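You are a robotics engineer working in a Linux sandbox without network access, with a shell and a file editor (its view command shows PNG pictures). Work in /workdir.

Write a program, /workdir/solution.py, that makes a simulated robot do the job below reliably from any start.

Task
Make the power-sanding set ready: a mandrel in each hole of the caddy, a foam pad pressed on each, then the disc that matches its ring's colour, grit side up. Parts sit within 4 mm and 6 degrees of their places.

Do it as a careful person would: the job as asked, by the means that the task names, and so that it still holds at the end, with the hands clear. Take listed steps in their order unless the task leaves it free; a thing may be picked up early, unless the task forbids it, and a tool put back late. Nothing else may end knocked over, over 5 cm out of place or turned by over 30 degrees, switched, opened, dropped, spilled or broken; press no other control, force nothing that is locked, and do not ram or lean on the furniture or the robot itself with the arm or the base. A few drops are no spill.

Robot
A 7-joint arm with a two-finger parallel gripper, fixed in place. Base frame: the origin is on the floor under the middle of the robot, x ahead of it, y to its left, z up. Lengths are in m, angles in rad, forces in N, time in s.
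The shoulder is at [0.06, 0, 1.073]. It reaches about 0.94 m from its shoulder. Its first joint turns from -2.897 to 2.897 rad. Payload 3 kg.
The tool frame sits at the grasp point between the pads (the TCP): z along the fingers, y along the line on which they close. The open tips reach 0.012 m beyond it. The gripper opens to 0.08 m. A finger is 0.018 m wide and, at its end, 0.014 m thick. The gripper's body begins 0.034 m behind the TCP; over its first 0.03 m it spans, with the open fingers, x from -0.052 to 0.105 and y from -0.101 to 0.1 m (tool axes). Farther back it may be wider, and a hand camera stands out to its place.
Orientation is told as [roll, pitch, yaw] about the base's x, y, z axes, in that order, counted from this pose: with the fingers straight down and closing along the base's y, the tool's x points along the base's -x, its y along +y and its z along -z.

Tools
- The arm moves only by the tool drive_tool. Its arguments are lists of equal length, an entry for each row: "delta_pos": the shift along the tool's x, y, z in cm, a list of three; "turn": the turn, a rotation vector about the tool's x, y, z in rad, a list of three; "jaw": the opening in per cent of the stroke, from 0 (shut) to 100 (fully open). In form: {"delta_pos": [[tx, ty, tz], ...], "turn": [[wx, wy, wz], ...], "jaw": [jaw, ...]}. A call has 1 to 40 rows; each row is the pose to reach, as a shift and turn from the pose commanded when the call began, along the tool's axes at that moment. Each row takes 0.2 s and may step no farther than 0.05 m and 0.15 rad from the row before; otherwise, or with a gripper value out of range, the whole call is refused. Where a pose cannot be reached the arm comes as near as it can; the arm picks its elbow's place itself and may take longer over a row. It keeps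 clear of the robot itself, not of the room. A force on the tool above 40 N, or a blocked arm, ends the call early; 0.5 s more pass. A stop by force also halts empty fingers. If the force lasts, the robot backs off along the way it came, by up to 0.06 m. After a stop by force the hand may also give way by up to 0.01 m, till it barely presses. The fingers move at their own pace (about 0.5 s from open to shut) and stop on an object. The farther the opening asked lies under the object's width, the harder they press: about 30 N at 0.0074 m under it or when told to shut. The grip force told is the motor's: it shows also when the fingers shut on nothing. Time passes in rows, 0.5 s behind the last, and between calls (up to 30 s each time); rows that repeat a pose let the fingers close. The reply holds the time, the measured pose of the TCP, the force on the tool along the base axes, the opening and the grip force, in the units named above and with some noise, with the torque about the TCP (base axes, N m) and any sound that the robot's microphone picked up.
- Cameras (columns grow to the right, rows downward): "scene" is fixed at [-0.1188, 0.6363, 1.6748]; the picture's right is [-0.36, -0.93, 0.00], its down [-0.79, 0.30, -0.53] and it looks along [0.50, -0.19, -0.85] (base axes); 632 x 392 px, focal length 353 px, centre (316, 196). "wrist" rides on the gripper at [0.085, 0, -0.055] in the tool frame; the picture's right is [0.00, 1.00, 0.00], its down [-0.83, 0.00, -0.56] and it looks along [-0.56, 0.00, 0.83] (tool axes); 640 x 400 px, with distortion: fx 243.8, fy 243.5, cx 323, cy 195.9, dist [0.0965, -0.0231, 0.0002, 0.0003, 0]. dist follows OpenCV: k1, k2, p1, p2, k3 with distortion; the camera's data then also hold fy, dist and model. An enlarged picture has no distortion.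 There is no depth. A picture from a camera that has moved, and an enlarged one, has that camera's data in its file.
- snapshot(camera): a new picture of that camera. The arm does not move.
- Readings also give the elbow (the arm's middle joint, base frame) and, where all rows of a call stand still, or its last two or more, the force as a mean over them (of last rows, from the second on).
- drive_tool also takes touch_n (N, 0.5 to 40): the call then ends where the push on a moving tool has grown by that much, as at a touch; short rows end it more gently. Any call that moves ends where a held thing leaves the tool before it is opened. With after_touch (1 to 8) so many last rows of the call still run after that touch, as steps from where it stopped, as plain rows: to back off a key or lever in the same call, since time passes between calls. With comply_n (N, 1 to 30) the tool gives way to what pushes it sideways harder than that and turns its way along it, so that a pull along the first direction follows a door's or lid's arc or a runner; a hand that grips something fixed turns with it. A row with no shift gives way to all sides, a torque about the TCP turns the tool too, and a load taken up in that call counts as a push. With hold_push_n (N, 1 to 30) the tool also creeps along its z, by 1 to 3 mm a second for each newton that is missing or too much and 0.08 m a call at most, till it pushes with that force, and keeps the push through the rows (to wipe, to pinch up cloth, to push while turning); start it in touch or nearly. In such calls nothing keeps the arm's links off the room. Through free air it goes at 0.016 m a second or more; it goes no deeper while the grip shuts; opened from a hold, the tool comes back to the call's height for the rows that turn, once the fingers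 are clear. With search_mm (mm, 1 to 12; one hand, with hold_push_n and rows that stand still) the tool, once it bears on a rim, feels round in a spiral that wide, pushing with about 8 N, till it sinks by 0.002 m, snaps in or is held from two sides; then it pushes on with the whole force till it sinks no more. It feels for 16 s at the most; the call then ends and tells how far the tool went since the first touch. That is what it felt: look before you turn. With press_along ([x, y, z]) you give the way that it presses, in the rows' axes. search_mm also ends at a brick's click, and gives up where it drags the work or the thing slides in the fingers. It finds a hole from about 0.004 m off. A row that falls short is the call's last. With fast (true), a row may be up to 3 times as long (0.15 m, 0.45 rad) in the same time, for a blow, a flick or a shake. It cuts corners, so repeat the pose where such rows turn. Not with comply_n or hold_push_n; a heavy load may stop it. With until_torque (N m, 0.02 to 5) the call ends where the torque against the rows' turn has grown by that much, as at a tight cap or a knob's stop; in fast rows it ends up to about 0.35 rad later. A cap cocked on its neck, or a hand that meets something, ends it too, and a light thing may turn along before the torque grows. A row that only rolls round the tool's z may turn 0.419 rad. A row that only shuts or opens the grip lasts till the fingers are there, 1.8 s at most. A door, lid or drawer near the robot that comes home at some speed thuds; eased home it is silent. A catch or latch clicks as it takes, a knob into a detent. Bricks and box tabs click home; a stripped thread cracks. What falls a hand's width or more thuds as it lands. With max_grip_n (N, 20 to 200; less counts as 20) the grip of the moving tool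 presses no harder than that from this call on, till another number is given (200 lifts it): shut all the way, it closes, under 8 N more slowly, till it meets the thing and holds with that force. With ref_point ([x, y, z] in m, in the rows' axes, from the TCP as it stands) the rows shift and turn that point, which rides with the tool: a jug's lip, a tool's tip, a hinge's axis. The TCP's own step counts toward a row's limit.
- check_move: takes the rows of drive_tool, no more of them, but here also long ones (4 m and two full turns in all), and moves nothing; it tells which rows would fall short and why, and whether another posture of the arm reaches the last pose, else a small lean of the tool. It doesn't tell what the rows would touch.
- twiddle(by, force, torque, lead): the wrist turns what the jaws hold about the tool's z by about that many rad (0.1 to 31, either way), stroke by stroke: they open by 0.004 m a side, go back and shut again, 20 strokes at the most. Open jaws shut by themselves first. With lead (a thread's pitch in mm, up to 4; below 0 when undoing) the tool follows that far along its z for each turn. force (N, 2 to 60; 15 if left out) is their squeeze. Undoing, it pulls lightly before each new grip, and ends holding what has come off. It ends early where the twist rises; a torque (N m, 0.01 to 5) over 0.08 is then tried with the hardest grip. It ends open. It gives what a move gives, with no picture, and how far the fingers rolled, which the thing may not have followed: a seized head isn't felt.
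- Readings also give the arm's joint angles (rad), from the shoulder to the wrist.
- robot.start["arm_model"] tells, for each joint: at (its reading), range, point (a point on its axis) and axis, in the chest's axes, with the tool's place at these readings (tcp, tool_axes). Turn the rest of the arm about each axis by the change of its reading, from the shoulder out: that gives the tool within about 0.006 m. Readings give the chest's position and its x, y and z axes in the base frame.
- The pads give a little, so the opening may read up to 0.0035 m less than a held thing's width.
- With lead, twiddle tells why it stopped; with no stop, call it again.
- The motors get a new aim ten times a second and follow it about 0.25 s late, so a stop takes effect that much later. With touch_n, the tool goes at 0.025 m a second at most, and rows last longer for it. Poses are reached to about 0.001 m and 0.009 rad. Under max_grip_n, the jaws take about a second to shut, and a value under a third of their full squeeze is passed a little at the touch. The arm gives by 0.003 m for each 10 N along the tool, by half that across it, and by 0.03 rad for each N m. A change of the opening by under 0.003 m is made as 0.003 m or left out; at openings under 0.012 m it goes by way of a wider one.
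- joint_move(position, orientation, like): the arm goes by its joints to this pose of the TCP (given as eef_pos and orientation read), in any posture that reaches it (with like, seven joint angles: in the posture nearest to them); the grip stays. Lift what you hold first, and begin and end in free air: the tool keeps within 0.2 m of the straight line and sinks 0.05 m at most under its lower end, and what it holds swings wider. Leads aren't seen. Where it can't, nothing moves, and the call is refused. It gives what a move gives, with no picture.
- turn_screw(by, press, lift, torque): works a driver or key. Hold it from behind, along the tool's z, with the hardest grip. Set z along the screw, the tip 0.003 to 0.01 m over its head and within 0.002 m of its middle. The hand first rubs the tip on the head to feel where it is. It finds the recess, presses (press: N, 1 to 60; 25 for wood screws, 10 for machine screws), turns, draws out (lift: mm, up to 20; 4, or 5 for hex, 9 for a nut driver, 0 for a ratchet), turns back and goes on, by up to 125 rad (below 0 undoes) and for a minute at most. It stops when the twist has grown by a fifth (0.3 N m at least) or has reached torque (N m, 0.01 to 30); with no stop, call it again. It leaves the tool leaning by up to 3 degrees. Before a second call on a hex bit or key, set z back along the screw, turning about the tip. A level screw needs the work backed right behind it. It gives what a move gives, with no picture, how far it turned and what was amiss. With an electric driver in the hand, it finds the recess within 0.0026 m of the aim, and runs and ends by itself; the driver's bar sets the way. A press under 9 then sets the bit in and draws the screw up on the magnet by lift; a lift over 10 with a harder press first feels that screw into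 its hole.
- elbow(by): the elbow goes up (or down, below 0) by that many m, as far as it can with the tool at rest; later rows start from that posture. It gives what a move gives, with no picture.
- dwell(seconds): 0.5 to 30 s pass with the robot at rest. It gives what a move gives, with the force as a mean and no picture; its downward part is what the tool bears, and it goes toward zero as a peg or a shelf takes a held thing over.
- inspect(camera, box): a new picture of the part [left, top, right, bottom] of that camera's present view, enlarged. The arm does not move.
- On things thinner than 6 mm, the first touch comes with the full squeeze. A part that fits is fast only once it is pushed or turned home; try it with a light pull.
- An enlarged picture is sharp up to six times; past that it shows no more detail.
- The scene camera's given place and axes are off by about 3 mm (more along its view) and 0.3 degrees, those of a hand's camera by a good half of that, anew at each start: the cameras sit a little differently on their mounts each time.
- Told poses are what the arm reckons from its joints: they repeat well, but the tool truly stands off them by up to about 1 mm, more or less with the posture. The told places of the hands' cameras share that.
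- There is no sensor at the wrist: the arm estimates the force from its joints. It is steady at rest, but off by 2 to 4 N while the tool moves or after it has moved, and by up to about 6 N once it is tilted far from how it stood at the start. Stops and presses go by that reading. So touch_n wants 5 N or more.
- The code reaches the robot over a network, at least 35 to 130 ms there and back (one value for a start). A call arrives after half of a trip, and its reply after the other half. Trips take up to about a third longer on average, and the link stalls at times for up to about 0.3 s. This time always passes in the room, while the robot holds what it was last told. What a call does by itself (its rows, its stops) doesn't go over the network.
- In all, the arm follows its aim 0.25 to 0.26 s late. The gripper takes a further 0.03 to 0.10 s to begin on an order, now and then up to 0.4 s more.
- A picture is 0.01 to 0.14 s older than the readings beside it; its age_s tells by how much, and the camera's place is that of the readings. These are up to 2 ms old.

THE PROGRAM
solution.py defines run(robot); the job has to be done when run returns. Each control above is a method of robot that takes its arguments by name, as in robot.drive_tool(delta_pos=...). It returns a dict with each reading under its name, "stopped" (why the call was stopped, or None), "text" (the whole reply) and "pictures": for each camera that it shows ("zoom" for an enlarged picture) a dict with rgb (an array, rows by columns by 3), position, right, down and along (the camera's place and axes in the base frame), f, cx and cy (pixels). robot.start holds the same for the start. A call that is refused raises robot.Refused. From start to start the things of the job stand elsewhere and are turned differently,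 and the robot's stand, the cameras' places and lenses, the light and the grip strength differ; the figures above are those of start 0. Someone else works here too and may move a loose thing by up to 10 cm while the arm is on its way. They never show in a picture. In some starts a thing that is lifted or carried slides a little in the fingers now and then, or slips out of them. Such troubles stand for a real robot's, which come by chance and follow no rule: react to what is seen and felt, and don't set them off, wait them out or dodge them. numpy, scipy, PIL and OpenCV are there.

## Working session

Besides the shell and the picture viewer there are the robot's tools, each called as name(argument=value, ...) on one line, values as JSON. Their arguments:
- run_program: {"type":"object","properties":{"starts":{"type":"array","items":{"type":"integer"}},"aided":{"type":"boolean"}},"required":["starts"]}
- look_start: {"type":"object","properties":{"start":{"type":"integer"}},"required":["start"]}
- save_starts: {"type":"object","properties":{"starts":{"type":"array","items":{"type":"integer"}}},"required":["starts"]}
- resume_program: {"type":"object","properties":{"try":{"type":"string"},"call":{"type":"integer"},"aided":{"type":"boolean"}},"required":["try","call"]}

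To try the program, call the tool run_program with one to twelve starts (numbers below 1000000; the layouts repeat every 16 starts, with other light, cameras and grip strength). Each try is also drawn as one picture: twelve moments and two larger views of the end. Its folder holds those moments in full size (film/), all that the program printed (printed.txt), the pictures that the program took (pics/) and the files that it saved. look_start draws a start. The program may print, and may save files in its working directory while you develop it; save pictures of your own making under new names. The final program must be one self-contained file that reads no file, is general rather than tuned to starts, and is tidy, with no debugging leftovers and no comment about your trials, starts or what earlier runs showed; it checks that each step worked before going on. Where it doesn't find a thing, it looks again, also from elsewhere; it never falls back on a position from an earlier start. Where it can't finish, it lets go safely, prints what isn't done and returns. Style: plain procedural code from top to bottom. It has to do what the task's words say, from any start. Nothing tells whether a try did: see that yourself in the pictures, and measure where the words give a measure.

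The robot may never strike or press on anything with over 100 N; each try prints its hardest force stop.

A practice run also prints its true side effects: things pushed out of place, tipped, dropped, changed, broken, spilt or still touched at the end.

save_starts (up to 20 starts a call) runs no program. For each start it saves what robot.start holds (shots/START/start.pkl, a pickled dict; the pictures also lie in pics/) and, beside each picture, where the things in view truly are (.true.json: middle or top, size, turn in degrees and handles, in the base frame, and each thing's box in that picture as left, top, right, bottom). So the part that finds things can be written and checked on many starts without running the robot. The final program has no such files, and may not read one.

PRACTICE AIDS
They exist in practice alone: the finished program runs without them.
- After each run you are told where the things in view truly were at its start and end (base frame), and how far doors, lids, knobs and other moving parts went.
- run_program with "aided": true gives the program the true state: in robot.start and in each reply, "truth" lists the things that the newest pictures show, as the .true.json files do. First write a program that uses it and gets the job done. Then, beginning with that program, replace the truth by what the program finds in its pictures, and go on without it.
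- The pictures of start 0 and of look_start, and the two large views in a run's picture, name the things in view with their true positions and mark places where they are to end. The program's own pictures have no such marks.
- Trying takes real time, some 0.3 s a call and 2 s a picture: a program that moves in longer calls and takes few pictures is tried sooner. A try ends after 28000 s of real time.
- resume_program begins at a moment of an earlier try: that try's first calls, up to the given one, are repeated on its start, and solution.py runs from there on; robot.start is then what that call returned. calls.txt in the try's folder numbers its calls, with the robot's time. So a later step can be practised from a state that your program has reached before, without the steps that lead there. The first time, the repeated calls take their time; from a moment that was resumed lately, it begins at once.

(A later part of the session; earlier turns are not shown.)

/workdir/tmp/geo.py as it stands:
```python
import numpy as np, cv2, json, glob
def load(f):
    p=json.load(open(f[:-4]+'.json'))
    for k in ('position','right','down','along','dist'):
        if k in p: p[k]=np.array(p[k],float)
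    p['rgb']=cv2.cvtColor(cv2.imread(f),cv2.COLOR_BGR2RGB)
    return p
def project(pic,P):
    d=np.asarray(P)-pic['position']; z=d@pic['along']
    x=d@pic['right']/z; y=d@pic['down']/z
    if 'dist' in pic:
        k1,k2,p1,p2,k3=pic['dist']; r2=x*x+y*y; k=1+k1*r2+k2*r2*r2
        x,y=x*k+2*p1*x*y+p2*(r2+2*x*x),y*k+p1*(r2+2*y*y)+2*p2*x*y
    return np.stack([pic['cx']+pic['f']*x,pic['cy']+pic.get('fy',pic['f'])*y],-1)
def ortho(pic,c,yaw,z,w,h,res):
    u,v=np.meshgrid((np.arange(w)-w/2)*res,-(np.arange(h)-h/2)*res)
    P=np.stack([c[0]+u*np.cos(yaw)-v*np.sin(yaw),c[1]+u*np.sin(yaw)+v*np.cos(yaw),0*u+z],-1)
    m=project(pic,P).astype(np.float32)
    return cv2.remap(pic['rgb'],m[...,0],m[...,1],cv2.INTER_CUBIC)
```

```bash
cd /workdir && cat src/e_job.py
```

```text
# ---------------------------------------------------------------- getting to know the table

def overview(job, direction, radius=0.56, lean=-0.22):
    mend_posture(job)
    travel(job, *high_pose(job, direction, radius, lean))
    return look(job)


def locate_caddy(job):
    """The caddy's rough pose from the first pictures, else from a look round with the hand; or None."""
    centre, heights = SHOULDER + [0.4, 0.1, 0.0], np.arange(0.66, 0.92, 0.03)
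    for camera in ("scene", "wrist"):
        pose, share = search_caddy(make_view(job.robot.start["pictures"][camera]), centre, 0.75, heights)
        if share > 0.7:
            return pose
    for direction in np.linspace(azimuth(job.position), -0.6, 5):
        pose, share = search_caddy(overview(job, direction, 0.42, 0.0), centre, 0.75, heights)
        if share > 0.7:
            return pose
    return None


def set_caddy(job, pose):
    job.caddy, job.table = pose, pose[2] - CADDY_HEIGHT


def follow_caddy(job, view):
    """Checks the caddy's place, and follows it with what stands on it if it has moved. Returns whether it was seen."""
    view = without(view, in_hand(job))

    def fit(pose):
        stacked = [Record(kind=kind, top=top_at(place, kind), axis=UP)
                   for place, stack in zip(hole_places(pose), job.stacks) for kind in KINDS[:len(stack)]]
        return fit_caddy([without(view, stacked)], pose, 0.005, 0.001)

    pose, share = fit(job.caddy)
    if share < 0.7:
        pose, share = fit(search_caddy(view, job.caddy, 0.3, [job.caddy[2]])[0])
    if share < 0.7:
        return False
    pose[2:] = job.caddy[2], job.caddy[3] + (pose[3] - job.caddy[3] + np.pi / 2) % np.pi - np.pi / 2
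    shifts = hole_places(pose) - hole_places(job.caddy)
    if np.linalg.norm(shifts, axis=1).max() > 0.002:
        job.caddy = pose
        for shift, stack in zip(shifts, job.stacks):
            for part in stack:
                part.top = part.top + shift
    return True


def is_stacked(job, view, part):
    """Whether a part that a view shows is one of those that are already in their places."""
    return any(np.linalg.norm(at_height(view, middle_of(part), middle_of(other)[2]) - middle_of(other)) < 0.008
               for stack in job.stacks for other in stack if other.kind == part.kind)


def take_stock(job, view, centre, half):
    """Brings the list of loose parts up to date with what a view shows."""
    for part in spot_parts(job, view, centre, half):
        middle = middle_of(part)
        if is_stacked(job, view, part):
            continue
        same = [other for other in job.loose if other.kind == part.kind and np.linalg.norm(middle_of(other) - middle) < 0.035]
        if not same:
            job.loose.append(part)
        elif part.trust > same[0].trust or (np.linalg.norm((middle_of(same[0]) - middle)[:2]) > 0.02 and part.share > 0.8):
            vars(same[0]).update(vars(part))


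def survey(job):
    """Looks over the whole table, from other places each time, and lists the trays and the loose parts anew."""
    job.surveys += 1
    views = [overview(job, azimuth(job.caddy) + direction, radius, lean)
             for direction, radius, lean in STATIONS[(job.surveys - 1) % len(STATIONS)]]
    follow_caddy(job, views[0])
    if job.tabletop is None:
        job.tabletop, job.trays = find_table(job, views), find_trays(job, views)
        job.walls = walls_at(job.tabletop)
    job.loose = []
    for view in views:
        take_stock(job, view, view.eye, 0.4)


def look_round(job, point):
    """Looks for loose parts about a point, from nearby and from three sides."""
    mend_posture(job)
    for prefer in (-1.0, 0.9, 2.8):
        if look_from(job, np.array([*point[:2], job.caddy[2]]), 0.24, -0.15, prefer):
            take_stock(job, look(job), point, 0.25)


def study_table(job):
    """Finds the caddy, the colours of its rings, the card and the camera's true place. Returns whether it could."""
    pose = locate_caddy(job)
    if pose is None:
        return False
    set_caddy(job, pose)
    move(job, np.array([*job.position[:2], max(job.position[2], job.table + 0.36)]))
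    ahead = azimuth(pose)
    view = overview(job, ahead, np.clip(np.linalg.norm((pose[:3] - SHOULDER)[:2]), 0.42, 0.56))
    pose, share = search_caddy(view, pose, 0.3, pose[2] + np.array([-0.03, 0.0, 0.03]))
    if share < 0.7:
        return False
    set_caddy(job, pose)
    job.gain = job.gain * read_rings([view], pose)[1]
    views = [look(job)]
    for direction, radius in ((0.0, 0.62), (0.0, 0.7), (0.45, 0.62), (-0.45, 0.62)):
        views.append(overview(job, ahead + direction, radius))
        job.card = find_card(job, views)
        if job.card:
            break

    views = []
    for yaw, lean in ((-1.2, 0.0), (0.0, 0.25), (0.0, -0.45), (1.4, 0.0), (2.8, 0.0)):
        look_from(job, pose[:3], 0.25, lean, yaw)
        views.append(look(job))
    pose, mount, share = fit_mount(views, pose)
    if share < 0.8:
        return False
    if read_rings(views, pose)[0].index("red") > 2:
        pose[3] += np.pi
    set_caddy(job, pose)
    job.mount = mount
    job.rings, gain = read_rings(views, pose)
    job.gain = job.gain * gain
    return True


def forget(job, part):
    job.loose = [other for other in job.loose if other is not part]


# ---------------------------------------------------------------- picking up

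def grip_for(kind, lean, style):
    """Where a part sits in the leaning hand: deep, shallow, or flat with the fingertips above its underside."""
    if style != "flat":
        grip = leaning([0, 0, GRIP_DEPTH[kind] if style == "deep" else 0.01], lean)
        depth = THICKNESS[kind] / 2
    else:
        grip = leaning([0.004 * np.sign(lean) if kind == "disc" else 0, 0, 0.008], lean)
        depth = (THICKNESS[kind] - (0.0022 if kind == "pad" else 0.001)
                 - (FINGER_END - grip.top[2]) * np.cos(lean) - (FINGER_HALF - abs(grip.top[0])) * abs(np.sin(lean)))
    return Record(kind=kind, top=grip.top + depth * grip.axis, axis=grip.axis)


def grips_for(job, part):
    """The grips that suit the way in which a part rests, each with its cost, the cheapest first."""
    tilt = angle_between(part.axis, UP)
    if 0.45 < tilt < np.pi - 0.45:
        styles, leans = ["deep", "shallow"], [*LEANS, *STEEP_LEANS]
    elif tilt < 0.45 and (part.kind == "mandrel" or (part.kind == "disc" and 0.018 < part.top[2] - job.table < 0.03)):
        styles, leans = ["deep", "flat"], LEANS
    else:
        styles, leans = ["flat"], LEANS
    grips = []
    for rank, style in enumerate(styles):
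        for lean in leans:
            upright = grip_for(part.kind, lean, style)
            for grip in [upright, part_at(part.kind, middle_of(upright), -upright.axis)][:1 + (tilt > 1)]:
                grip.cost = 1.5 * angle_between(grip.axis, -UP) ** 2 + 0.5 * rank
                if part_points(grip)[:, 2].min() > -0.031:
                    grips.append(grip)
    return sorted(grips, key=lambda grip: grip.cost)


def top_at(place, kind):
    """Where the top of a part belongs over the hole at this place."""
    return place + sum(RISE[other] for other in KINDS[:KINDS.index(kind) + 1]) * UP


def seat_of(job, hole):
    """Where the top of the next part at a hole belongs."""
    stack = job.stacks[hole]
    return (stack[-1].top if stack else hole_places(job.caddy)[hole]) + RISE[KINDS[len(stack)]] * UP


def holes_for(job, part):
    """The holes that are ready for this part, the farthest first."""
    holes = [hole for hole, stack in enumerate(job.stacks)
             if len(stack) == KINDS.index(part.kind) and (part.kind != "disc" or job.rings[hole] == part.colour)]
    return sorted(holes, key=lambda hole: -np.linalg.norm(seat_of(job, hole) - SHOULDER))


def plan_placing(job, part, grip):
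    """The best pose, with its hole, in which the hand can seat a part that it holds in this grip; or None."""
    poses = []
    for hole in holes_for(job, part):
        pose = best_pose(job, grip, seat_of(job, hole), UP, RELEASE, obstacles(job, [part, *job.stacks[hole]]))
        if pose:
            pose.hole, pose.cost = hole, pose.cost + job.misses[hole]
            poses.append(pose)
            if pose.cost < 0.4:
                break
    return min(poses, key=lambda pose: pose.cost, default=None)


def plan_grasp(job, part):
    """The best pose in which to take a part: if possible one that lets it be seated without a new grip. Or None."""
    best = None
    for opening, toll in ((OPEN, 0.0), (RELEASE, 2.5)):
        for grip in grips_for(job, part):
            if best and toll + grip.cost > best.cost:
                break
            grasp = best_pose(job, grip, part.top, part.axis, opening, obstacles(job, [part]))
            if grasp is None or (best and toll + grip.cost + grasp.cost > best.cost):
                continue
            placing = plan_placing(job, part, grip)
            grasp.grip, grasp.opening = grip, opening
            grasp.cost += toll + grip.cost + (placing.cost if placing else 8)
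            if best is None or grasp.cost < best.cost:
                best = grasp
    return best


def remeasure(job, part, views):
    """Measures a loose part anew, by the last two views if they agree. Returns whether it is still there."""
    fit = measure_part(job, views[-2:], part)
    if fit.share < 0.75 and len(views) > 1:
        fit = max(fit, measure_part(job, views[-1:], part), key=lambda fit: fit.share)
    if fit.share < 0.6 or is_stacked(job, views[-1], fit):
        return False
    vars(part).update(vars(fit))
    return True


def aligned(job, grip, top, axis):
    """The pose nearest to the hand's present one that brings a grip onto top and axis."""
    now = job.axes @ grip.axis
    side = np.cross(now, axis)
    axes = turn(side * angle_between(now, axis) / max(np.linalg.norm(side), 1e-9)) @ job.axes
    return top - axes @ grip.top, axes


def grasp_holds(job, part, grasp):
    """Whether a planned grasp still suits the part as it was last measured."""
    position, axes = aligned(job, grasp.grip, part.top, part.axis)
    gap = clearances(obstacles(job, [part]), grasp.opening, [(position, axes)]).min()
    return (np.linalg.norm(position - grasp.position) < 0.02 and np.linalg.norm(rotation_between(axes, grasp.axes)) < 0.15
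            and gap > min(grasp.gap, 0.002) - 0.002 and stretch_of(position, axes) < REACH[1] + 0.002)


def reach_for(job, part, views):
    """Brings the open fingers round a loose part, measuring it on the way down. Returns the grip, or None."""
    for _ in range(5):
        grasp = plan_grasp(job, part)
        if grasp is None:
            return None
        job.jaw = grasp.opening
        if not travel(job, grasp.position + 0.05 * UP - 0.05 * grasp.axes[:, 2], grasp.axes, grasp):
            continue
        for height in (0.03, 0.0):
            views.append(look(job, middle_of(part)))
            if not remeasure(job, part, views):
                forget(job, part)
                return None
            if not grasp_holds(job, part, grasp):
                break
            position, axes = aligned(job, grasp.grip, part.top, part.axis)
            move(job, position + height * UP, axes, touch_n=8)
        else:
            seen = fit_part([look(job, middle_of(part))], part, 0.004, (0.004, 0.004, 0.001, 0.03, 0.03))
            if seen.share > 0.5 and np.linalg.norm(job.position - position) < 0.004:
                move(job, position + (seen.top - part.top) * [1, 1, 0], axes)
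                return grasp.grip
            if seen.share > 0.5:
                job.out_of_reach.append(grasp)
            move(job, job.position + 0.06 * UP)
    return None


def is_holding(job):
    return job.reading["gripper_force"] > 2


def measure_held(job):
    """Measures how the part sits in the fingers. Returns whether it is still held."""
    part = in_hand(job)[0]
    view = look(job, middle_of(part), 0.038)
    part = in_hand(job)[0]
    across, width, spread = job.axes[:, 1], None, (0.0005, 0.0005, 0.003, 0.06, 0.03)
    if part.kind != "disc":
        width = job.reading["gripper_width"] + 0.0004 + 2e-5 * job.reading["gripper_force"]
        spread = (0.0006, 0.0005, 0.003, 0.05 if part.kind == "mandrel" else 0.01, 0.02)
    starts = [part_at(part.kind, middle_of(part), turn(roll * np.cross(across, part.axis)) @ part.axis)
              for roll in ((0, -0.06, 0.06) if part.kind == "mandrel" else (0,))]
    best = max((fit_part([view], start, 0.003, spread, across, width) for start in starts), key=lambda fit: fit.share)
    if best.share < 0.85:
        stay(job, 2)
        aside = np.cross(across, unit(part.top - view.eye))
        for shift, tilt in [(shift, tilt) for tilt in (0, -0.2, 0.2, -0.45, 0.45) for shift in (0, -0.003, 0.003)]:
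            start = part_at(part.kind, middle_of(part) + shift * aside, turn(tilt * across) @ part.axis)
            fit = fit_part([view], start, 0.004, (0.002, 0.0005, 0.004, spread[3], 0.1), across, width)
            if fit.share > best.share + 0.06:
                best = fit
    if best.share > 0.45:
        job.held.top, job.held.axis = (best.top - job.position) @ job.axes, best.axis @ job.axes
    return is_holding(job)


def pick_up(job, part, views):
    """Takes a loose part and lifts it. Returns whether the fingers closed on it."""
    grip = reach_for(job, part, views)
    if grip is None:
        return False
    set_jaw(job, GRIP[part.kind])
    stay(job)
    if not is_holding(job):
        let_go(job)
        return False
    forget(job, part)
    job.held = Record(kind=part.kind, colour=part.colour, top=grip.top, axis=grip.axis)
    move(job, job.position + 0.02 * UP, step=0.01)
    return True


def let_go(job):
    job.held = None
    set_jaw(job, *np.arange(RELEASE, job.jaw + 0.003, -0.004)[::-1], RELEASE)
    move(job, job.position + 0.05 * UP, step=0.025)
    job.jaw = OPEN


def free_spots(job):
    """Places on the bare table, within easy reach, that have room all round: the best and nearest first."""
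    spots = level_grid(np.array([*job.position[:2], job.table]), 0.8, 0.04).reshape(-1, 3)
    spots = spots[np.abs(np.linalg.norm((spots - SHOULDER)[:, :2], axis=1) - 0.6) < 0.15]
    room = np.min([gaps_to(thing, spots - UP) for thing in obstacles(job)[1:]] + [inside_table(job, spots) - 0.05]
                  + [np.linalg.norm(spots - pose.position, axis=1) for pose in job.out_of_reach], axis=0)
    order = np.argsort(0.05 * np.linalg.norm(spots - job.position, axis=1) - np.minimum(room, 0.08))
    return spots[order[room[order] > 0.045][:16]]


def plan_setting_down(job):
    """A pose in which the held part touches a free spot, as nearly upright as the hand can turn it; or None."""
    points, spots = np.vstack([part_points(job.held), fingertips(job)]), free_spots(job)
    grips = [leaning(np.zeros(3), lean) for lean in np.radians(np.arange(-57, 45, 3))]
    for grip in sorted(grips, key=lambda grip: angle_between(grip.axis, job.held.axis)):
        grip.top = points[np.argmin(points @ grip.axis)]
        overturned = angle_between(grip.axis, job.held.axis) > TIPPING[job.held.kind]
        for spot in spots:
            pose = best_pose(job, grip, spot + 0.001 * UP, UP, RELEASE, obstacles(job))
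            if pose and pose.gap > ROLL_PUSH * overturned:
                return pose
    return None


def set_aside(job):
    """Sets the held part down on a free spot and lets go.

    If it would fall on its back, its rim is first drawn along the table, so that it rolls over in the fingers.
    """
    for _ in range(4):
        pose = is_holding(job) and plan_setting_down(job)
        if not pose or travel(job, pose.position + 0.02 * UP, pose.axes, pose):
            break
    part = in_hand(job)[0]
    rest = job.position + (job.table - min(part_points(part)[:, 2].min(), job.position[2] - 0.008)) * UP
    if is_holding(job):
        move(job, rest, step=0.01, touch_n=8)
    if is_holding(job) and job.position[2] < rest[2] + 0.002 and angle_between(part.axis, UP) > TIPPING[part.kind]:
        ahead = -unit(part.axis * [1, 1, 0])
        drive(job, [(rest - ROLL_PUSH * UP + shift * ahead, job.axes) for shift in np.arange(0.004, 0.04, 0.003)])
    let_go(job)


# ---------------------------------------------------------------- seating

def measure_seat(job, hole):
    """Where the held part's top belongs at a hole, by a close look at the ring or the topmost part; or None."""
    stack, place = job.stacks[hole], hole_places(job.caddy)[hole]
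    view = look(job, stack[-1].top if stack else place, 0.05)
    view = without(view, in_hand(job))
    if stack:
        fit = fit_part([view], Record(kind=stack[-1].kind, top=stack[-1].top, axis=UP), 0.003, (0.004, 0.004, 0.0015, 0.02, 0.02))
        place, share = fit.top - (stack[-1].top - stack[0].top) * [0.5, 0.5, 0], fit.share
    else:
        place, share = fit_edges([view], lambda values, _: ring_edges([values]), place,
                                 [0.005, 0.005, 0.0015], np.geomspace(0.005, 0.0005, 7))
    return place + RISE[KINDS[len(stack)]] * UP if share > 0.5 else None


def lower_mandrel(job, position, axes):
    """Puts the held mandrel's shank into the hole under it, feeling for the hole if it bears on the rim.

    Returns whether the shank is in.
    """
    entry = position + (SHANK - 0.005) * UP
    free = stay(job, 2)
    move(job, entry, axes, 0.004)
    if stay(job, 2)[2] - free[2] > 4.5 or job.position[2] > entry[2] + 0.0012:
        move(job, job.position + 0.002 * UP)
        stay(job, 4, hold_push_n=8, search_mm=5, press_along=(-UP @ job.axes).tolist())
    if job.position[2] < entry[2] + 0.002:
        move(job, np.array([*job.position[:2], position[2] - 0.001]), step=0.005, touch_n=10)
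    return job.position[2] < entry[2] - 0.005


def lower_flat(job, position, axes, top):
    """Sets a pad or a disc down, but keeps the fingertips off the face that it is to rest on."""
    tips = fingertips(job) @ axes.T + position - top
    room = tips[np.linalg.norm(tips[:, :2], axis=1) < 0.027, 2].min(initial=1.0) + RISE[job.held.kind]
    move(job, position + max(-0.001, 0.0005 - room) * UP, axes, 0.002, touch_n=6)


def seat(job):
    """Carries the held part to its place and sets it down there. Returns the hole, or None."""
    lift = (SHANK if job.held.kind == "mandrel" else 0.0) * UP
    for _ in range(4):
        pose = measure_held(job) and plan_placing(job, job.held, job.held)
        if not pose:
            return None
        aside = 0.04 * unit(np.cross(pose.axes[:, 1], UP))
        if not travel(job, pose.position + lift + 0.025 * UP + aside, pose.axes, pose):
            continue
        planned = seat_of(job, pose.hole)
        follow_caddy(job, look(job))
        if np.linalg.norm(seat_of(job, pose.hole) - planned) > 0.015:
            continue
        top = measure_seat(job, pose.hole)
        if top is None:
            job.misses[pose.hole] += 1
            look_from(job, job.caddy[:3], 0.3)
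            follow_caddy(job, look(job))
            continue
        for height in (0.014, 0.007):
            if not measure_held(job):
                return None
            position, axes = aligned(job, job.held, top, UP)
            move(job, position + lift + height * UP, axes, 0.025)
        if job.held.kind != "mandrel":
            lower_flat(job, position, axes, top)
            return pose.hole
        move(job, position + lift + 0.003 * UP, axes)
        if lower_mandrel(job, position, axes):
            return pose.hole
        move(job, np.array([*job.position[:2], position[2] + SHANK + 0.02]), step=0.01)
    return None


def is_seated(job, hole, part):
    """Measures a part at a hole, from elsewhere too if in doubt. Returns whether it sits straight in its place."""
    place = top_at(hole_places(job.caddy)[hole], part.kind)
    for prefer in (None, 0.0, 1.6):
        if prefer is not None:
            look_from(job, place, 0.16, 0.0, prefer)
            follow_caddy(job, look(job))
            place = top_at(hole_places(job.caddy)[hole], part.kind)
        view = look(job, place)
        fit = fit_part([view], Record(kind=part.kind, top=place, axis=UP), 0.004, (0.004, 0.004, 0.003, 0.05, 0.05))
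        if (fit.share > 0.6 and face_colour(view, fit) == part.colour and np.linalg.norm((fit.top - place)[:2]) < 0.003
                and abs(fit.top[2] - place[2]) < 0.003 and angle_between(fit.axis, UP) < np.radians(4.5)):
            part.top, part.axis = fit.top, fit.axis
            return True
    return False


def press(job, hole):
    """Presses the topmost part at a hole with the shut fingertips. Returns whether the full push was felt."""
    part = job.stacks[hole][-1]
    for lean in LEANS[:7]:
        grip = leaning([0, 0, FINGER_END], lean)
        pose = best_pose(job, grip, part.top - 0.001 * UP, UP, 0.0, obstacles(job, job.stacks[hole]))
        if pose and pose.cost < 1.5:
            break
    else:
        return False
    pose.position += FINGER_HALF * abs(np.sin(lean)) * UP
    job.jaw = 0.0
    if not travel(job, pose.position + 0.035 * UP, pose.axes, pose):
        return False
    move(job, pose.position + 0.007 * UP, pose.axes)
    free = stay(job, 3)
    move(job, pose.position, pose.axes, 0.004)
    stay(job, 14, hold_push_n=PRESS + float(np.clip(free[2], -2, 5)), press_along=(-UP @ job.axes).tolist())
    push, sunk = stay(job, 3)[2] - free[2], pose.position[2] - job.position[2]
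    move(job, pose.position + 0.01 * UP, step=0.002)
    job.jaw = OPEN
    move(job, pose.position + 0.07 * UP, step=0.02)
    return push > 0.8 * PRESS and abs(sunk) < 0.004


def make_fast(job, hole, part):
    """Checks a part that lies at a hole and presses it on. Returns whether it is in its place and fast."""
    if not is_seated(job, hole, part):
        return False
    forget(job, part)
    job.stacks[hole].append(part)
    if part.kind == "mandrel" or (any(press(job, hole) for _ in range(3)) and is_seated(job, hole, part)):
        return True
    job.stacks[hole].pop()
    return False


def fit_one(job, part):
    """Takes one loose part to its place, makes it fast and checks it."""
    job.attempts.append(middle_of(part))
    mend_posture(job)
    look_from(job, middle_of(part), 0.19)
    take_stock(job, look(job), part.top, 0.18)
    views = [look(job, middle_of(part), 0.055)]
    if not remeasure(job, part, views):
        forget(job, part)
        return
    for hole in holes_for(job, part):
        if np.linalg.norm(seat_of(job, hole) - part.top) < 0.005 and make_fast(job, hole, part):
            return
    if not pick_up(job, part, views):
        return
    hole = seat(job)
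    if hole is None and is_holding(job):
        set_aside(job)
    else:
        let_go(job)
    if hole is None or not make_fast(job, hole, part):
        look_round(job, job.position)


def next_part(job, kind):
    """The loose part to take next: one that lies on the caddy, then those that need room for a leaning hand.

    Doubtful finds, and parts that were tried before, come last.
    """
    def rank(part):
        tries = sum(np.linalg.norm(place - middle_of(part)) < 0.02 for place in job.attempts)
        awkward = angle_between(part.axis, UP) + 5 * max(0.0, np.linalg.norm((part.top - SHOULDER)[:2]) - 0.77)
        return (tries, gaps_to(caddy_block(job), part.top - UP) > 0, part.share < 0.75,
                -awkward if awkward > 0.15 else np.linalg.norm(part.top - job.caddy[:3]))

    parts = [part for part in job.loose if part.kind == kind and holes_for(job, part) and rank(part)[0] < 4]
    return min(parts, key=rank, default=None)


def fit_all(job, kind):
    """Fits parts of one kind until no hole is ready for one, or until none can be found."""
    searches = 0
    while any(len(stack) == KINDS.index(kind) for stack in job.stacks) and searches < 4 and len(job.attempts) < 80:
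        part = next_part(job, kind)
        if part is not None:
            fit_one(job, part)
            continue
        if searches % 2:
            look_round(job, job.caddy[:3])
        else:
            survey(job)
        searches += 1


def check_stacks(job):
    """Looks at the top of every stack once more, and strikes off what is no longer in its place."""
    for hole, stack in enumerate(job.stacks):
        if stack and look_from(job, stack[-1].top, 0.16) and not is_seated(job, hole, stack[-1]):
            stack.pop()


def run(robot):
    job = Record(robot=robot, jaw=OPEN, held=None, gain=1.0, mount=np.zeros(6), table=robot.start["eef_pos"][2] - 0.3,
                 caddy=None, card=None, tabletop=None, walls=[], trays=[], loose=[], stacks=[[] for _ in HOLES],
                 misses=[0 for _ in HOLES], out_of_reach=[], attempts=[], surveys=0)
    note(job, robot.start)
    job.camera = make_view(robot.start["pictures"]["wrist"])
    job.camera.eye, job.camera.axes = (job.camera.eye - job.position) @ job.axes, job.camera.axes @ job.axes
    if not any(study_table(job) for _ in range(3)):
        print("Not done: the caddy was not found.")
        return
    survey(job)
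    for _ in range(2):
        for kind in KINDS:
            fit_all(job, kind)
        check_stacks(job)
        if all(len(stack) == len(KINDS) for stack in job.stacks):
            break
    travel(job, *high_pose(job, azimuth(job.caddy)))
    for colour, stack in zip(job.rings, job.stacks):
        if len(stack) < len(KINDS):
            print(f"Not done: the {colour} ring lacks its {', '.join(KINDS[len(stack):])}.")
```

```bash
cd /workdir; cat src/z_dev.py; cat tmp/flip.py tmp/drop.py tmp/sum.sh tmp/ed.py; ls runs | tail -20
```

```text
# ---- development log (not part of the final program)
import json as _json, time as _time, traceback as _tb
_DROP = {}; _rng = np.random.default_rng()
_T = []; _LOG = []; _J = [None]; _N = [0]
def _log(*a): _LOG.append('[%d] ' % _N[0] + ' '.join(str(x) for x in a))
def _f(v, k=1e3): return np.round(np.array(v) * k, 1).tolist()
def _tilt(a): return round(np.degrees(angle_between(a, UP)), 1)
_TR = {'mandrel': 'sanding mandrel', 'pad': 'foam pad', 'disc': 'abrasive disc'}
def _true(kind, top, axis):
    mid = top - axis * (0.0235 if kind == 'mandrel' else THICKNESS[kind] / 2)
    T = [t for t in _T if t['name'] == _TR[kind]]
    if not T: return ''
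    t = min(T, key=lambda t: np.linalg.norm(mid - t['centre']))
    if np.linalg.norm(mid - t['centre']) > 0.03: return ''
    return 'ERR %s truetilt %s' % (_f(mid - t['centre']), t['tilt'])
class _Robot:
    def __init__(s, r): s._r = r; s.start = r.start; s.Refused = r.Refused
    def __getattr__(s, name):
        def call(**k):
            _N[0] += 1
            if name == 'drive_tool' and _DROP and _J[0].held and is_holding(_J[0]) and len(k) == 3:
                way = np.linalg.norm(np.diff([[0, 0, 0]] + k['delta_pos'], axis=0), axis=1) / 100
                hits = np.flatnonzero(_rng.random(len(way)) < _DROP.get(_J[0].held.kind, 0) * (way + 0.004) * (way > 0.001))
                if len(hits):
                    n = hits[0]
                    k = dict(delta_pos=k['delta_pos'][:n + 1] + [k['delta_pos'][n]] * 3, turn=k['turn'][:n + 1] + [k['turn'][n]] * 3, jaw=k['jaw'][:n] + [68 if _J[0].held.kind != 'disc' else 70] * 4)
                    r = s._r.drive_tool(**k); r['stopped'] = 'INJECTED DROP of %s' % _J[0].held.colour
                    _log('  STOP', r['stopped'], r['eef_pos'], r.get('heard'))
                    return r
            try: r = getattr(s._r, name)(**k)
            except s.Refused as e:
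                _log('  REFUSED FAILED', name, str(e)[:100]); raise
            if name == 'check_move':
                if 'would fall short' in r: _log('  check_move', len(k['jaw']), r['text'][17:40], r['text'][r['text'].index('('):][:110])
                return r
            if name == 'joint_move': _log('  JOINT_MOVE', r['joint angles'])
            if r.get('truth'): _T[:] = r['truth']
            extra = {q: r[q] for q in r if 'sound' in q or 'hear' in q}
            if r.get('stopped') or extra: _log('  STOP', name, (r['stopped'] or '')[:110], extra, r.get('eef_pos'), r.get('gripper_width'))
            return r
        return call
def _wrap(name, show):
    f = globals()[name]
    def g(*a, **k):
        r = f(*a, **k); m = show(r, *a, **k)
        if m: _log(name, m)
        return r
    globals()[name] = g
_last = [None]
_fp = fit_part
_nf = [0]; _best = [0]
def fit_part(*a, **k):
    r = _fp(*a, **k); _last[0] = r; _nf[0] += 1; _best[0] = max(_best[0], r.share); return r
_wrap('note', lambda r, job, reply: _J.__setitem__(0, job))
_wrap('study_table', lambda r, job: 'FAILED' if not r else 'caddy %s %s card %s' % (_f(job.caddy), ''.join(c[0] for c in job.rings), bool(job.card)))
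_wrap('plan_grasp', lambda r, job, p: '%s %s at %s tilt %s -> ' % (p.kind, p.colour, _f(p.top), _tilt(p.axis)) + ('None' if r is None else 'lean %.0f yaw %.0f gap %.1f stretch %.3f cost %.2f' % (np.degrees(np.arctan2(-r.grip.axis[0], -r.grip.axis[2])), np.degrees(coordinates(r.position, r.axes)[6] - azimuth(r.position)), r.gap * 1e3, stretch_of(r.position, r.axes), r.cost)))
_wrap('measure_part', lambda r, *a: _last.__setitem__(0, r))
_hsv = [None]
_wrap('median_colour', lambda r, *a: _hsv.__setitem__(0, np.round(r, 2).tolist()))
_wrap('remeasure', lambda r, job, p, v: '  %s %s %d views share %.2f at %s tilt %s %s' % (r, p.colour, len(v), _last[0].share, _f(p.top), _tilt(p.axis), _true(p.kind, p.top, p.axis)))
_wrap('grasp_holds', lambda r, *a: None if r else '  no')
_wrap('reach_for', lambda r, job, p, v: '  %s share %.2f q %s' % (r is not None, _last[0].share, _f(job.reading['joint angles'], 1)))
_wrap('measure_held', lambda r, job: '  %s%s share %.2f top %s axis %s w %.1f f %.0f %s' % (r, ' MULTI' if _nf[0] > 3 else '', _best[0], _f(job.held.top), _f(job.held.axis[:2], 57.3), job.reading['gripper_width'] * 1e3, job.reading['gripper_force'], _true(job.held.kind, job.position + job.axes @ job.held.top, job.axes @ job.held.axis)))
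_wrap('measure_seat', lambda r, job, h: '  hole %d %s' % (h, None if r is None else _f(r - seat_of(job, h))))
_aim = [None]
_wrap('measure_seat', lambda r, job, h: _aim.__setitem__(0, r))
def _bias(r, job, h, p):
    if _aim[0] is None or _last[0].share < .6: return None
    y = unit(job.axes[:, 1] * [1, 1, 0]); x = np.cross(UP, y); d = _last[0].top - _aim[0]; e = _aim[0] - top_at(hole_places(job.caddy)[h], p.kind); _aim[0] = None
    return 'BIAS %s %.2f %.2f %.2f aim %.2f %.2f %.2f lean %.0f' % (p.kind, 1e3 * d @ x, 1e3 * d @ y, 1e3 * d[2], 1e3 * e @ x, 1e3 * e @ y, 1e3 * e[2], np.degrees(np.arcsin(job.axes[2, 0])))
_wrap('is_seated', _bias)
_wrap('lower_mandrel', lambda r, job, p, a: '  %s off %s' % (r, _f(job.position - p)))
_wrap('lower_flat', lambda r, job, p, a, t: '  off %s' % _f(job.position - p))
_wrap('is_seated', lambda r, job, h, p: '  %s hole %d share %.2f off %s tilt %s %s' % (r, h, _last[0].share, _f(_last[0].top - top_at(hole_places(job.caddy)[h], p.kind)), _tilt(_last[0].axis), _true(p.kind, _last[0].top, _last[0].axis)))
_wrap('press', lambda r, job, h: '  %s' % r)
_wrap('travel', lambda r, job, p, a, g=None: None if r else 'FAILED to %s at %s q %s' % (_f(p), _f(job.position), _f(job.reading['joint angles'], 1)))
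_wrap('survey', lambda r, job: 'loose %s stacks %s trays %d' % ([sum(p.kind == k for p in job.loose) for k in KINDS], [len(s) for s in job.stacks], len(job.trays)))
_wrap('look_round', lambda r, job, p: 'loose %s' % [sum(p.kind == k for p in job.loose) for k in KINDS])
_cs = [None]
_wrap('fit_caddy', lambda r, *a: _cs.__setitem__(0, r))
_wrap('follow_caddy', lambda r, job, v: '  %s share %.2f moved %.1f' % (r, _cs[0][1], 1e3 * np.linalg.norm(hole_places(_cs[0][0]) - hole_places(job.caddy), axis=1).max()) + (' NOW %s' % _f(job.caddy) if _cs[0][0] is job.caddy else ''))
_wrap('set_aside', lambda r, job: 'at %s' % _f(job.position))
_wrap('seat', lambda r, job: None if r is not None else 'FAILED holding %s at %s' % (is_holding(job), _f(job.position)))
_wrap('mend_posture', lambda r, job: None)
_wrap('stay', lambda r, job, rows=3, **k: k and '  %s F %s z %.4f' % (list(k), _f(r, 1), job.position[2]))
import pickle as _pk, copy as _cp
_DUMP = []
_lk = look
def look(job, *a, **k):
    v = _lk(job, *a, **k); _nf[0] = 0; _best[0] = 0
    _DUMP.append(_cp.deepcopy(dict(call=_N[0], who=_tb.extract_stack()[-2].name, truth=list(_T), reading={q: job.reading[q] for q in ('gripper_width', 'gripper_force')},
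                      job={q: x for q, x in vars(job).items() if q not in ('robot', 'reading', 'camera')})))
    return v
_run = run
def run(robot):
    t0 = _time.process_time()
    try:
        _run(_Robot(robot))
    except Exception:
        _log(_tb.format_exc()); print(_tb.format_exc()[-600:])
    finally:
        _log('stacks', [len(s) for s in _J[0].stacks])
        _log('end: clock', _J[0].reading['clock'], 'cpu %.0f' % (_time.process_time() - t0))
        if _T: _log('RESULT', _judge())
        open('log.txt', 'w').write('\n'.join(_LOG) + '\n')
        _pk.dump(_DUMP, open('dump.pkl', 'wb'))
def _judge():
    out = []; job = _J[0]
    lists = [e['truth'] for e in _DUMP[::-1][:14]]
    c = [t for T in lists for t in T if t['name'] == 'mandrel caddy'][0]; y = np.radians(c['yaw'])
    worst = 0; tilt = 0
    for place in hole_places(np.array([*(np.array(c['centre']) + 0.008 * heading(y + np.pi / 2)), y])):
        row = ''
        for kind, z in zip(KINDS, (0.776, 0.805, 0.8135)):
            near = [t for T in lists for t in T if t['name'] == _TR[kind] and np.linalg.norm(np.array(t['centre'])[:2] - place[:2]) < 0.02]
            if not near: row += '?'; continue
            e = np.linalg.norm(np.array(near[0]['centre']) - [*place[:2], z]); worst = max(worst, e); tilt = max(tilt, near[0]['tilt'])
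            row += str(min(9, int(round(e * 1e3))))
        out.append(row)
    return '%s worst %.1f mm %d deg' % (' '.join(out), worst * 1e3, tilt)
_fit_all = fit_all
def _snap(job, p, tag):
    r = job.robot.snapshot(camera='wrist')
    T = [t for t in r['truth'] if t['name'] in _TR.values() and np.linalg.norm(np.array(t['centre'])[:2] - p[:2]) < 0.07]
    _log(tag, [(t['name'][:1], t['centre'], t['tilt']) for t in T], 'F', job.reading['force'], 'z %.4f' % job.position[2])
_lg = let_go
def let_go(job):
    if job.held: stay(job, 2); _snap(job, job.position, 'before letting go; set down at %.0f' % np.degrees(angle_between(in_hand(job)[0].axis, UP))); look(job, job.position, .04)
    _lg(job)
def _take(job, part, leans):
    global LEANS
    keep = LEANS
    look_from(job, middle_of(part), 0.19); views = [look(job, middle_of(part), 0.055)]
    remeasure(job, part, views)
    ok = False
    for lean in leans:
        LEANS = np.radians([lean])
        if plan_grasp(job, part): ok = pick_up(job, part, views); break
    LEANS = keep
    return ok and measure_held(job)
def _flip(job, colour, leans):
    part = min([p for p in job.loose if p.colour == colour and p.share > .8], key=lambda p: np.linalg.norm(p.top - SHOULDER) + 9 * (p.top[2] < .75))
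    if part.kind == 'disc':
        _take(job, part, [0, -10, 10]); set_aside(job); at = job.position.copy(); look_round(job, at)
        part = min([p for p in job.loose if p.colour == colour], key=lambda p: np.linalg.norm(p.top - at))
    if not _take(job, part, leans): _log('no take'); return
    h = job.held; f = part_at(h.kind, middle_of(h), -h.axis); h.top, h.axis = f.top, f.axis
    set_aside(job); at = job.position.copy(); at[2] = job.table + 0.005
    look_from(job, at, 0.19); look(job); _snap(job, at, 'END %s' % colour); look(job, at, .055)
    look_from(job, at, 0.14, 0.4); look(job, at, .055)
    job.trays.append(block(at + 0.01 * UP, radius=0.04))
KINDS_DONE = []
def fit_all(job, kind):
    if KINDS_DONE: return
    for colour, leans in _PLAN: mend_posture(job); _flip(job, colour, leans)
    survey(job); _log('SURVEY', [(p.colour, _f(p.top), _tilt(p.axis), round(p.share, 2)) for p in job.loose if p.kind != 'mandrel']); KINDS_DONE.append(1)
_PLAN = [('white', [22, 18, 10]), ('yellow', [-39, -36, -33]), ('red', [10]), ('orange', [22, 18, 10]), ('orange', [-39, -36, -33]), ('orange', [10])]
_DROP.update(mandrel=0.4, pad=0.4, disc=0.4)
#!/bin/sh
# sum.sh RUN : one line of results and the notable events of each try
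for d in $(ls -d /workdir/runs/$1* | sort -t t -k3 -n); do
 echo "== $(basename $d) $(grep -h 'RESULT\|end:\|^\[[0-9]*] stacks' $d/log.txt | cut -d' ' -f2- | tr '\n' ' ') multi $(grep -c MULTI $d/log.txt) search $(grep -c search_mm $d/log.txt) replans $(grep -c 'grasp_holds' $d/log.txt)"
 grep -h "FAILED\|False\|JOINT\|heard\|set_aside\|None$\|NOW\|Error\|check_move\|STOP" $d/log.txt | grep -v "changed by as much\|it sank and bears\|travel FAILED\|seat FAILED holding False\|measure_held   False" | sed "s/the commanded pose[^{]*//; s/drive_tool stopped in//; s/   */ /g" | cut -c1-${2:-150} | head -${3:-12}
done
def sub(f,old,new):
    f='/workdir/src/'+f; s=open(f).read(); assert s.count(old)==1,(f,old,s.count(old)); open(f,'w').write(s.replace(old,new))
def between(f,start,end,new):
    f='/workdir/src/'+f; s=open(f).read(); a=s.index(start); b=s.index(end,a) if end else len(s); open(f,'w').write(s[:a]+new+s[b:])
034_start6
034_start9
035_start208
035_start209
035_start210
035_start211
035_start212
035_start213
035_start214
035_start215
035_start216
035_start217
035_start218
035_start219
036_start215
037_start215
038_start215
039_start215
040_start215
041_start212
```

```bash
cd /workdir && cat tmp/t18.py tmp/lib.py tmp/pc.py; grep -h "END\|SURVEY" runs/04[01]*/log.txt runs/03[6-9]*/log.txt | cut -c1-260
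```

```text
from lib import *
def prof(v,fit):
    s=spokes(fit.axis,72); to=unit(v.eye-fit.top); s=s[np.argsort(-s@to)[:16]]
    D=np.arange(-.0006,.0058,.0004)
    P=fit.top+.026*s-D[:,None,None]*fit.axis
    t=sample(v.tones,project(v,P))[...,0]; t=np.median(t/t[7],axis=1)
    return np.degrees(angle_between(to,fit.axis)),t
for run,calls in (('041',[103,106]),):
  for e in dumps(run):
    if e['call'] in calls:
        v=view_of(e); p=Record(kind='disc',colour='white',top=np.array([.111,.6325,.745]),axis=UP); f=measure_part(e['job'],[v],p); a,t=prof(v,f); print('FLIP %.2f %2.0f'%(f.share,a),np.int32(t*100))
for dd in sorted(glob.glob('/workdir/runs/035*'))[:9]:
  n=0
  for e in dumps(os.path.basename(dd),['reach_for']):
    j=e['job']; W=[p for p in j.loose if p.colour=='white' and np.linalg.norm((p.top-j.position)[:2])<.045]
    if W and n<2:
        n+=1; v=view_of(e); f=measure_part(j,[v],W[0]); a,t=prof(v,f); print('up   %.2f %2.0f'%(f.share,a),np.int32(t*100))
import sys,glob,json,pickle,time
exec(''.join(open(f).read() for f in sorted(glob.glob('/workdir/src/[a-y]_*.py'))))
from geo import load
def truths():
    for f in sorted(glob.glob('/workdir/runs/00[89]_*/truth.json'),key=lambda f:int(f.split('start')[1].split('/')[0])):
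        yield f[:-10],json.load(open(f))['things']
def true_pose(T):
    c=[t for t in T if t['name']=='mandrel caddy'][0]; y=np.radians(c['yaw'])
    return np.array([*(np.array(c['centre'])+0.008*heading(y+np.pi/2)+[0,0,.018]),y])
np.set_printoptions(precision=2,suppress=True,linewidth=170)
import os
def rundir(p): return sorted(glob.glob(f'/workdir/runs/{p}*'))[-1]+'/'
def picmap(d):
    calls=[int(l.split()[0]) for l in open(d+'calls.txt') if l.split()[-1] in('snapshot','inspect')]
    fs=sorted([f for f in glob.glob(d+'pics/*.png') if not os.path.basename(f).startswith('000_')],key=lambda f:int(os.path.basename(f).split('_')[0]))
    return dict(zip(calls,fs))
def sheet(ims,cols=3,w=480,gamma=1.0,labels=None):
    ims=[cv2.resize(i,(w,int(w*i.shape[0]/i.shape[1])),interpolation=cv2.INTER_AREA) for i in ims]
    if labels:
        for i,l in zip(ims,labels): cv2.putText(i,str(l),(3,15),0,0.5,(255,255,0),1)
    while len(ims)%cols: ims.append(ims[0]*0)
    rows=[]
    for k in range(0,len(ims),cols):
        h=max(i.shape[0] for i in ims[k:k+cols]); rows.append(np.hstack([cv2.copyMakeBorder(i,0,h-i.shape[0],0,0,0) for i in ims[k:k+cols]]))
    cv2.imwrite('/workdir/tmp/a.png',(255*(np.vstack(rows)[...,::-1]/255)**gamma).astype(np.uint8))
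def dumps(p,who=None):
    for d in sorted(glob.glob(f'/workdir/runs/{p}*')):
        d+='/'; M=picmap(d)
        for e in pickle.load(open(d+'dump.pkl','rb')):
            if who and e['who'] not in who: continue
            e['job']=Record(**e['job']); e['file']=M[e['call']]; e['dir']=d; e['job'].reading=e['reading']
            yield e
def view_of(e):
    j=e['job']; pic=load(e['file']); v=make_view(pic,j.gain,j.mount); v.raw=pic['rgb']
    for low,high,_ in hand_boxes(e['reading']['gripper_width'])[:4]: hide(v,box_corners(low,high)@j.axes.T+j.position)
    if j.card and 'wrist' in e['file']: hide(v,card_corners(j.card))
    return v
def dots(v,P,W,im,col=(0,255,0),r=14):
    for p,w in zip(project(v,P),W):
        if w>0: cv2.circle(im,tuple(np.int32(np.clip(p,-999,3000)*16)),r,col,-1,cv2.LINE_AA,4)
_fe=fit_edges; LAST={}
def fit_edges(views,model,*a):
    r=_fe(views,model,*a); LAST.update(model=model,values=r[0]); return r
def overlay(v,gamma=.6):
    im=(255*(v.raw/255)**gamma).astype(np.uint8); P,D,W=LAST['model'](LAST['values'],v); dots(v,P,W,im); return im
def overlay2(v,centre,half=.036,gamma=.5,z=3):
    P,D,W=LAST['model'](LAST['values'],v); px=project(v,P); n=unit(project(v,P+1e-4*D)-px)[:,::-1]*[1,-1]
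    size=v.focal[0]/np.linalg.norm(v.eye-centre); gap,con=nearest_edges(v,px,n,max(2,.0004*size))
    ok=np.clip((con-.02)/.04,0,1)*np.clip(2-np.abs(gap)/max(.8,.0002*size),0,1)
    im=cv2.resize((255*(v.raw/255)**gamma).astype(np.uint8),None,fx=z,fy=z,interpolation=cv2.INTER_CUBIC)
    for p,w,o in zip(px,W,ok):
        if w>0: cv2.circle(im,tuple(np.int32(np.clip(p*z+(z-1)/2,-999,9000))),2 if w>.5 else 1,(0,255,0) if o>.5 else (255,0,0),-1)
    c=np.int32(project(v,centre)*z); r=int(half*size*z); im=cv2.copyMakeBorder(im,r,r,r,r,0)
    return im[c[1]:c[1]+2*r,c[0]:c[0]+2*r].copy()
from lib import *
# pc.py RUN cols width gamma call call ...   (nearest earlier picture of each call)
d=rundir(sys.argv[1]); M=picmap(d)
ns=[max(k for k in M if k<=int(a)) for a in sys.argv[5:]]
sheet([load(M[n])['rgb'] for n in ns],int(sys.argv[2]),int(sys.argv[3]),float(sys.argv[4]),ns); print(ns)
[102] END white [] F [-0.5, -0.6, -0.7] z 0.8603
[218] END red [('a', [0.567, 0.516, 0.742], 180)] F [1.0, 0.3, -0.2] z 0.8633
[251] END orange [('f', [0.656, 0.366, 0.765], 90), ('a', [0.612, 0.398, 0.742], 0)] F [1.2, -0.1, 0.0] z 0.8634
[284] END orange [('f', [0.181, 0.699, 0.765], 90)] F [-0.1, 0.5, -0.5] z 0.8627
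[318] END orange [('f', [0.809, 0.003, 0.746], 180)] F [1.0, 0.7, 0.2] z 0.8631
[337] SURVEY [('orange', [725.2, -67.1, 757.3], np.float64(15.3), np.float64(0.91)), ('orange', [735.7, 51.2, 754.4], np.float64(2.6), np.float64(1.0)), ('orange', [718.2, 141.4, 759.6], np.float64(2.8), np.float64(1.0)), ('orange', [651.3, 361.7, 764.2], np.f
[99] END white [] F [0.3, 0.4, 0.5] z 0.8637
[163] END yellow [('a', [0.765, -0.038, 0.742], 0)] F [1.2, 0.9, -1.2] z 0.8631
[281] END orange [('f', [0.587, 0.162, 0.755], 0), ('a', [0.567, 0.18, 0.763], 154)] F [0.2, 0.1, -1.2] z 0.8633
[315] END orange [('f', [0.551, 0.414, 0.746], 0)] F [0.9, 1.4, -2.0] z 0.8628
```

```bash
cd /workdir && grep -H "END\|set down" runs/04[01]*/log.txt runs/03[6-9]*/log.txt | cut -c1-200; cd tmp; python3 pc.py 041_start212 4 400 0.7 103 106 166 167 282 285 316 319
```

```text
runs/041_start212/log.txt:[60] before letting go; set down at 1 [] F [1.0, 0.7, 1.4] z 0.7522
runs/041_start212/log.txt:[95] before letting go; set down at 107 [] F [1.1, 0.8, 0.4] z 0.7630
runs/041_start212/log.txt:[102] END white [] F [-0.5, -0.6, -0.7] z 0.8603
runs/041_start212/log.txt:[127] before letting go; set down at 1 [('a', [0.612, 0.398, 0.747], 1)] F [-0.1, -0.2, 1.6] z 0.7522
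runs/041_start212/log.txt:[176] before letting go; set down at 1 [('a', [0.568, 0.473, 0.743], 1)] F [1.3, 1.3, 2.3] z 0.7536
runs/041_start212/log.txt:[211] before letting go; set down at 123 [('a', [0.576, 0.513, 0.76], 135)] F [-0.4, -0.5, 0.8] z 0.7615
runs/041_start212/log.txt:[218] END red [('a', [0.567, 0.516, 0.742], 180)] F [1.0, 0.3, -0.2] z 0.8633
runs/041_start212/log.txt:[244] before letting go; set down at 111 [('f', [0.661, 0.369, 0.772], 78), ('a', [0.612, 0.398, 0.742], 0)] F [11.1, 7.2, 16.5] z 0.7771
runs/041_start212/log.txt:[251] END orange [('f', [0.656, 0.366, 0.765], 90), ('a', [0.612, 0.398, 0.742], 0)] F [1.2, -0.1, 0.0] z 0.8634
runs/041_start212/log.txt:[277] before letting go; set down at 111 [('f', [0.181, 0.698, 0.765], 90)] F [1.2, 2.5, 3.3] z 0.7715
runs/041_start212/log.txt:[284] END orange [('f', [0.181, 0.699, 0.765], 90)] F [-0.1, 0.5, -0.5] z 0.8627
runs/041_start212/log.txt:[311] before letting go; set down at 125 [('f', [0.809, -0.014, 0.765], 118)] F [-2.0, -1.2, 3.7] z 0.7665
runs/041_start212/log.txt:[318] END orange [('f', [0.809, 0.003, 0.746], 180)] F [1.0, 0.7, 0.2] z 0.8631
runs/036_start215/log.txt:[99] END white [] F [0.3, 0.4, 0.5] z 0.8637
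runs/036_start215/log.txt:[163] END yellow [('a', [0.765, -0.038, 0.742], 0)] F [1.2, 0.9, -1.2] z 0.8631
runs/036_start215/log.txt:[281] END orange [('f', [0.587, 0.162, 0.755], 0), ('a', [0.567, 0.18, 0.763], 154)] F [0.2, 0.1, -1.2] z 0.8633
runs/036_start215/log.txt:[315] END orange [('f', [0.551, 0.414, 0.746], 0)] F [0.9, 1.4, -2.0] z 0.8628
[103, 106, 164, 164, 278, 285, 312, 319]
```

View /workdir/tmp/a.png

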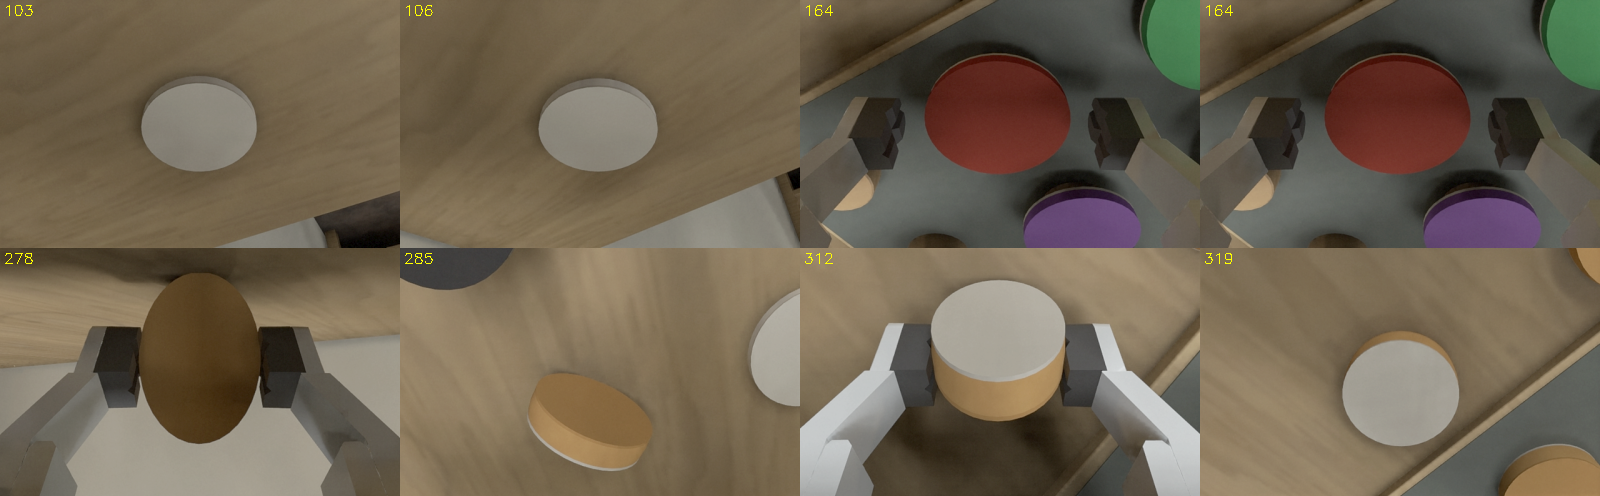

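```bash
cd /workdir/tmp; python3 pc.py 041_start212 3 520 0.7 106 222 322; sed -n '/\[10[0-9]\]/p' ../runs/041_start212/log.txt | head
```

```text
[106, 222, 322]
[102] END white [] F [-0.5, -0.6, -0.7] z 0.8603
```

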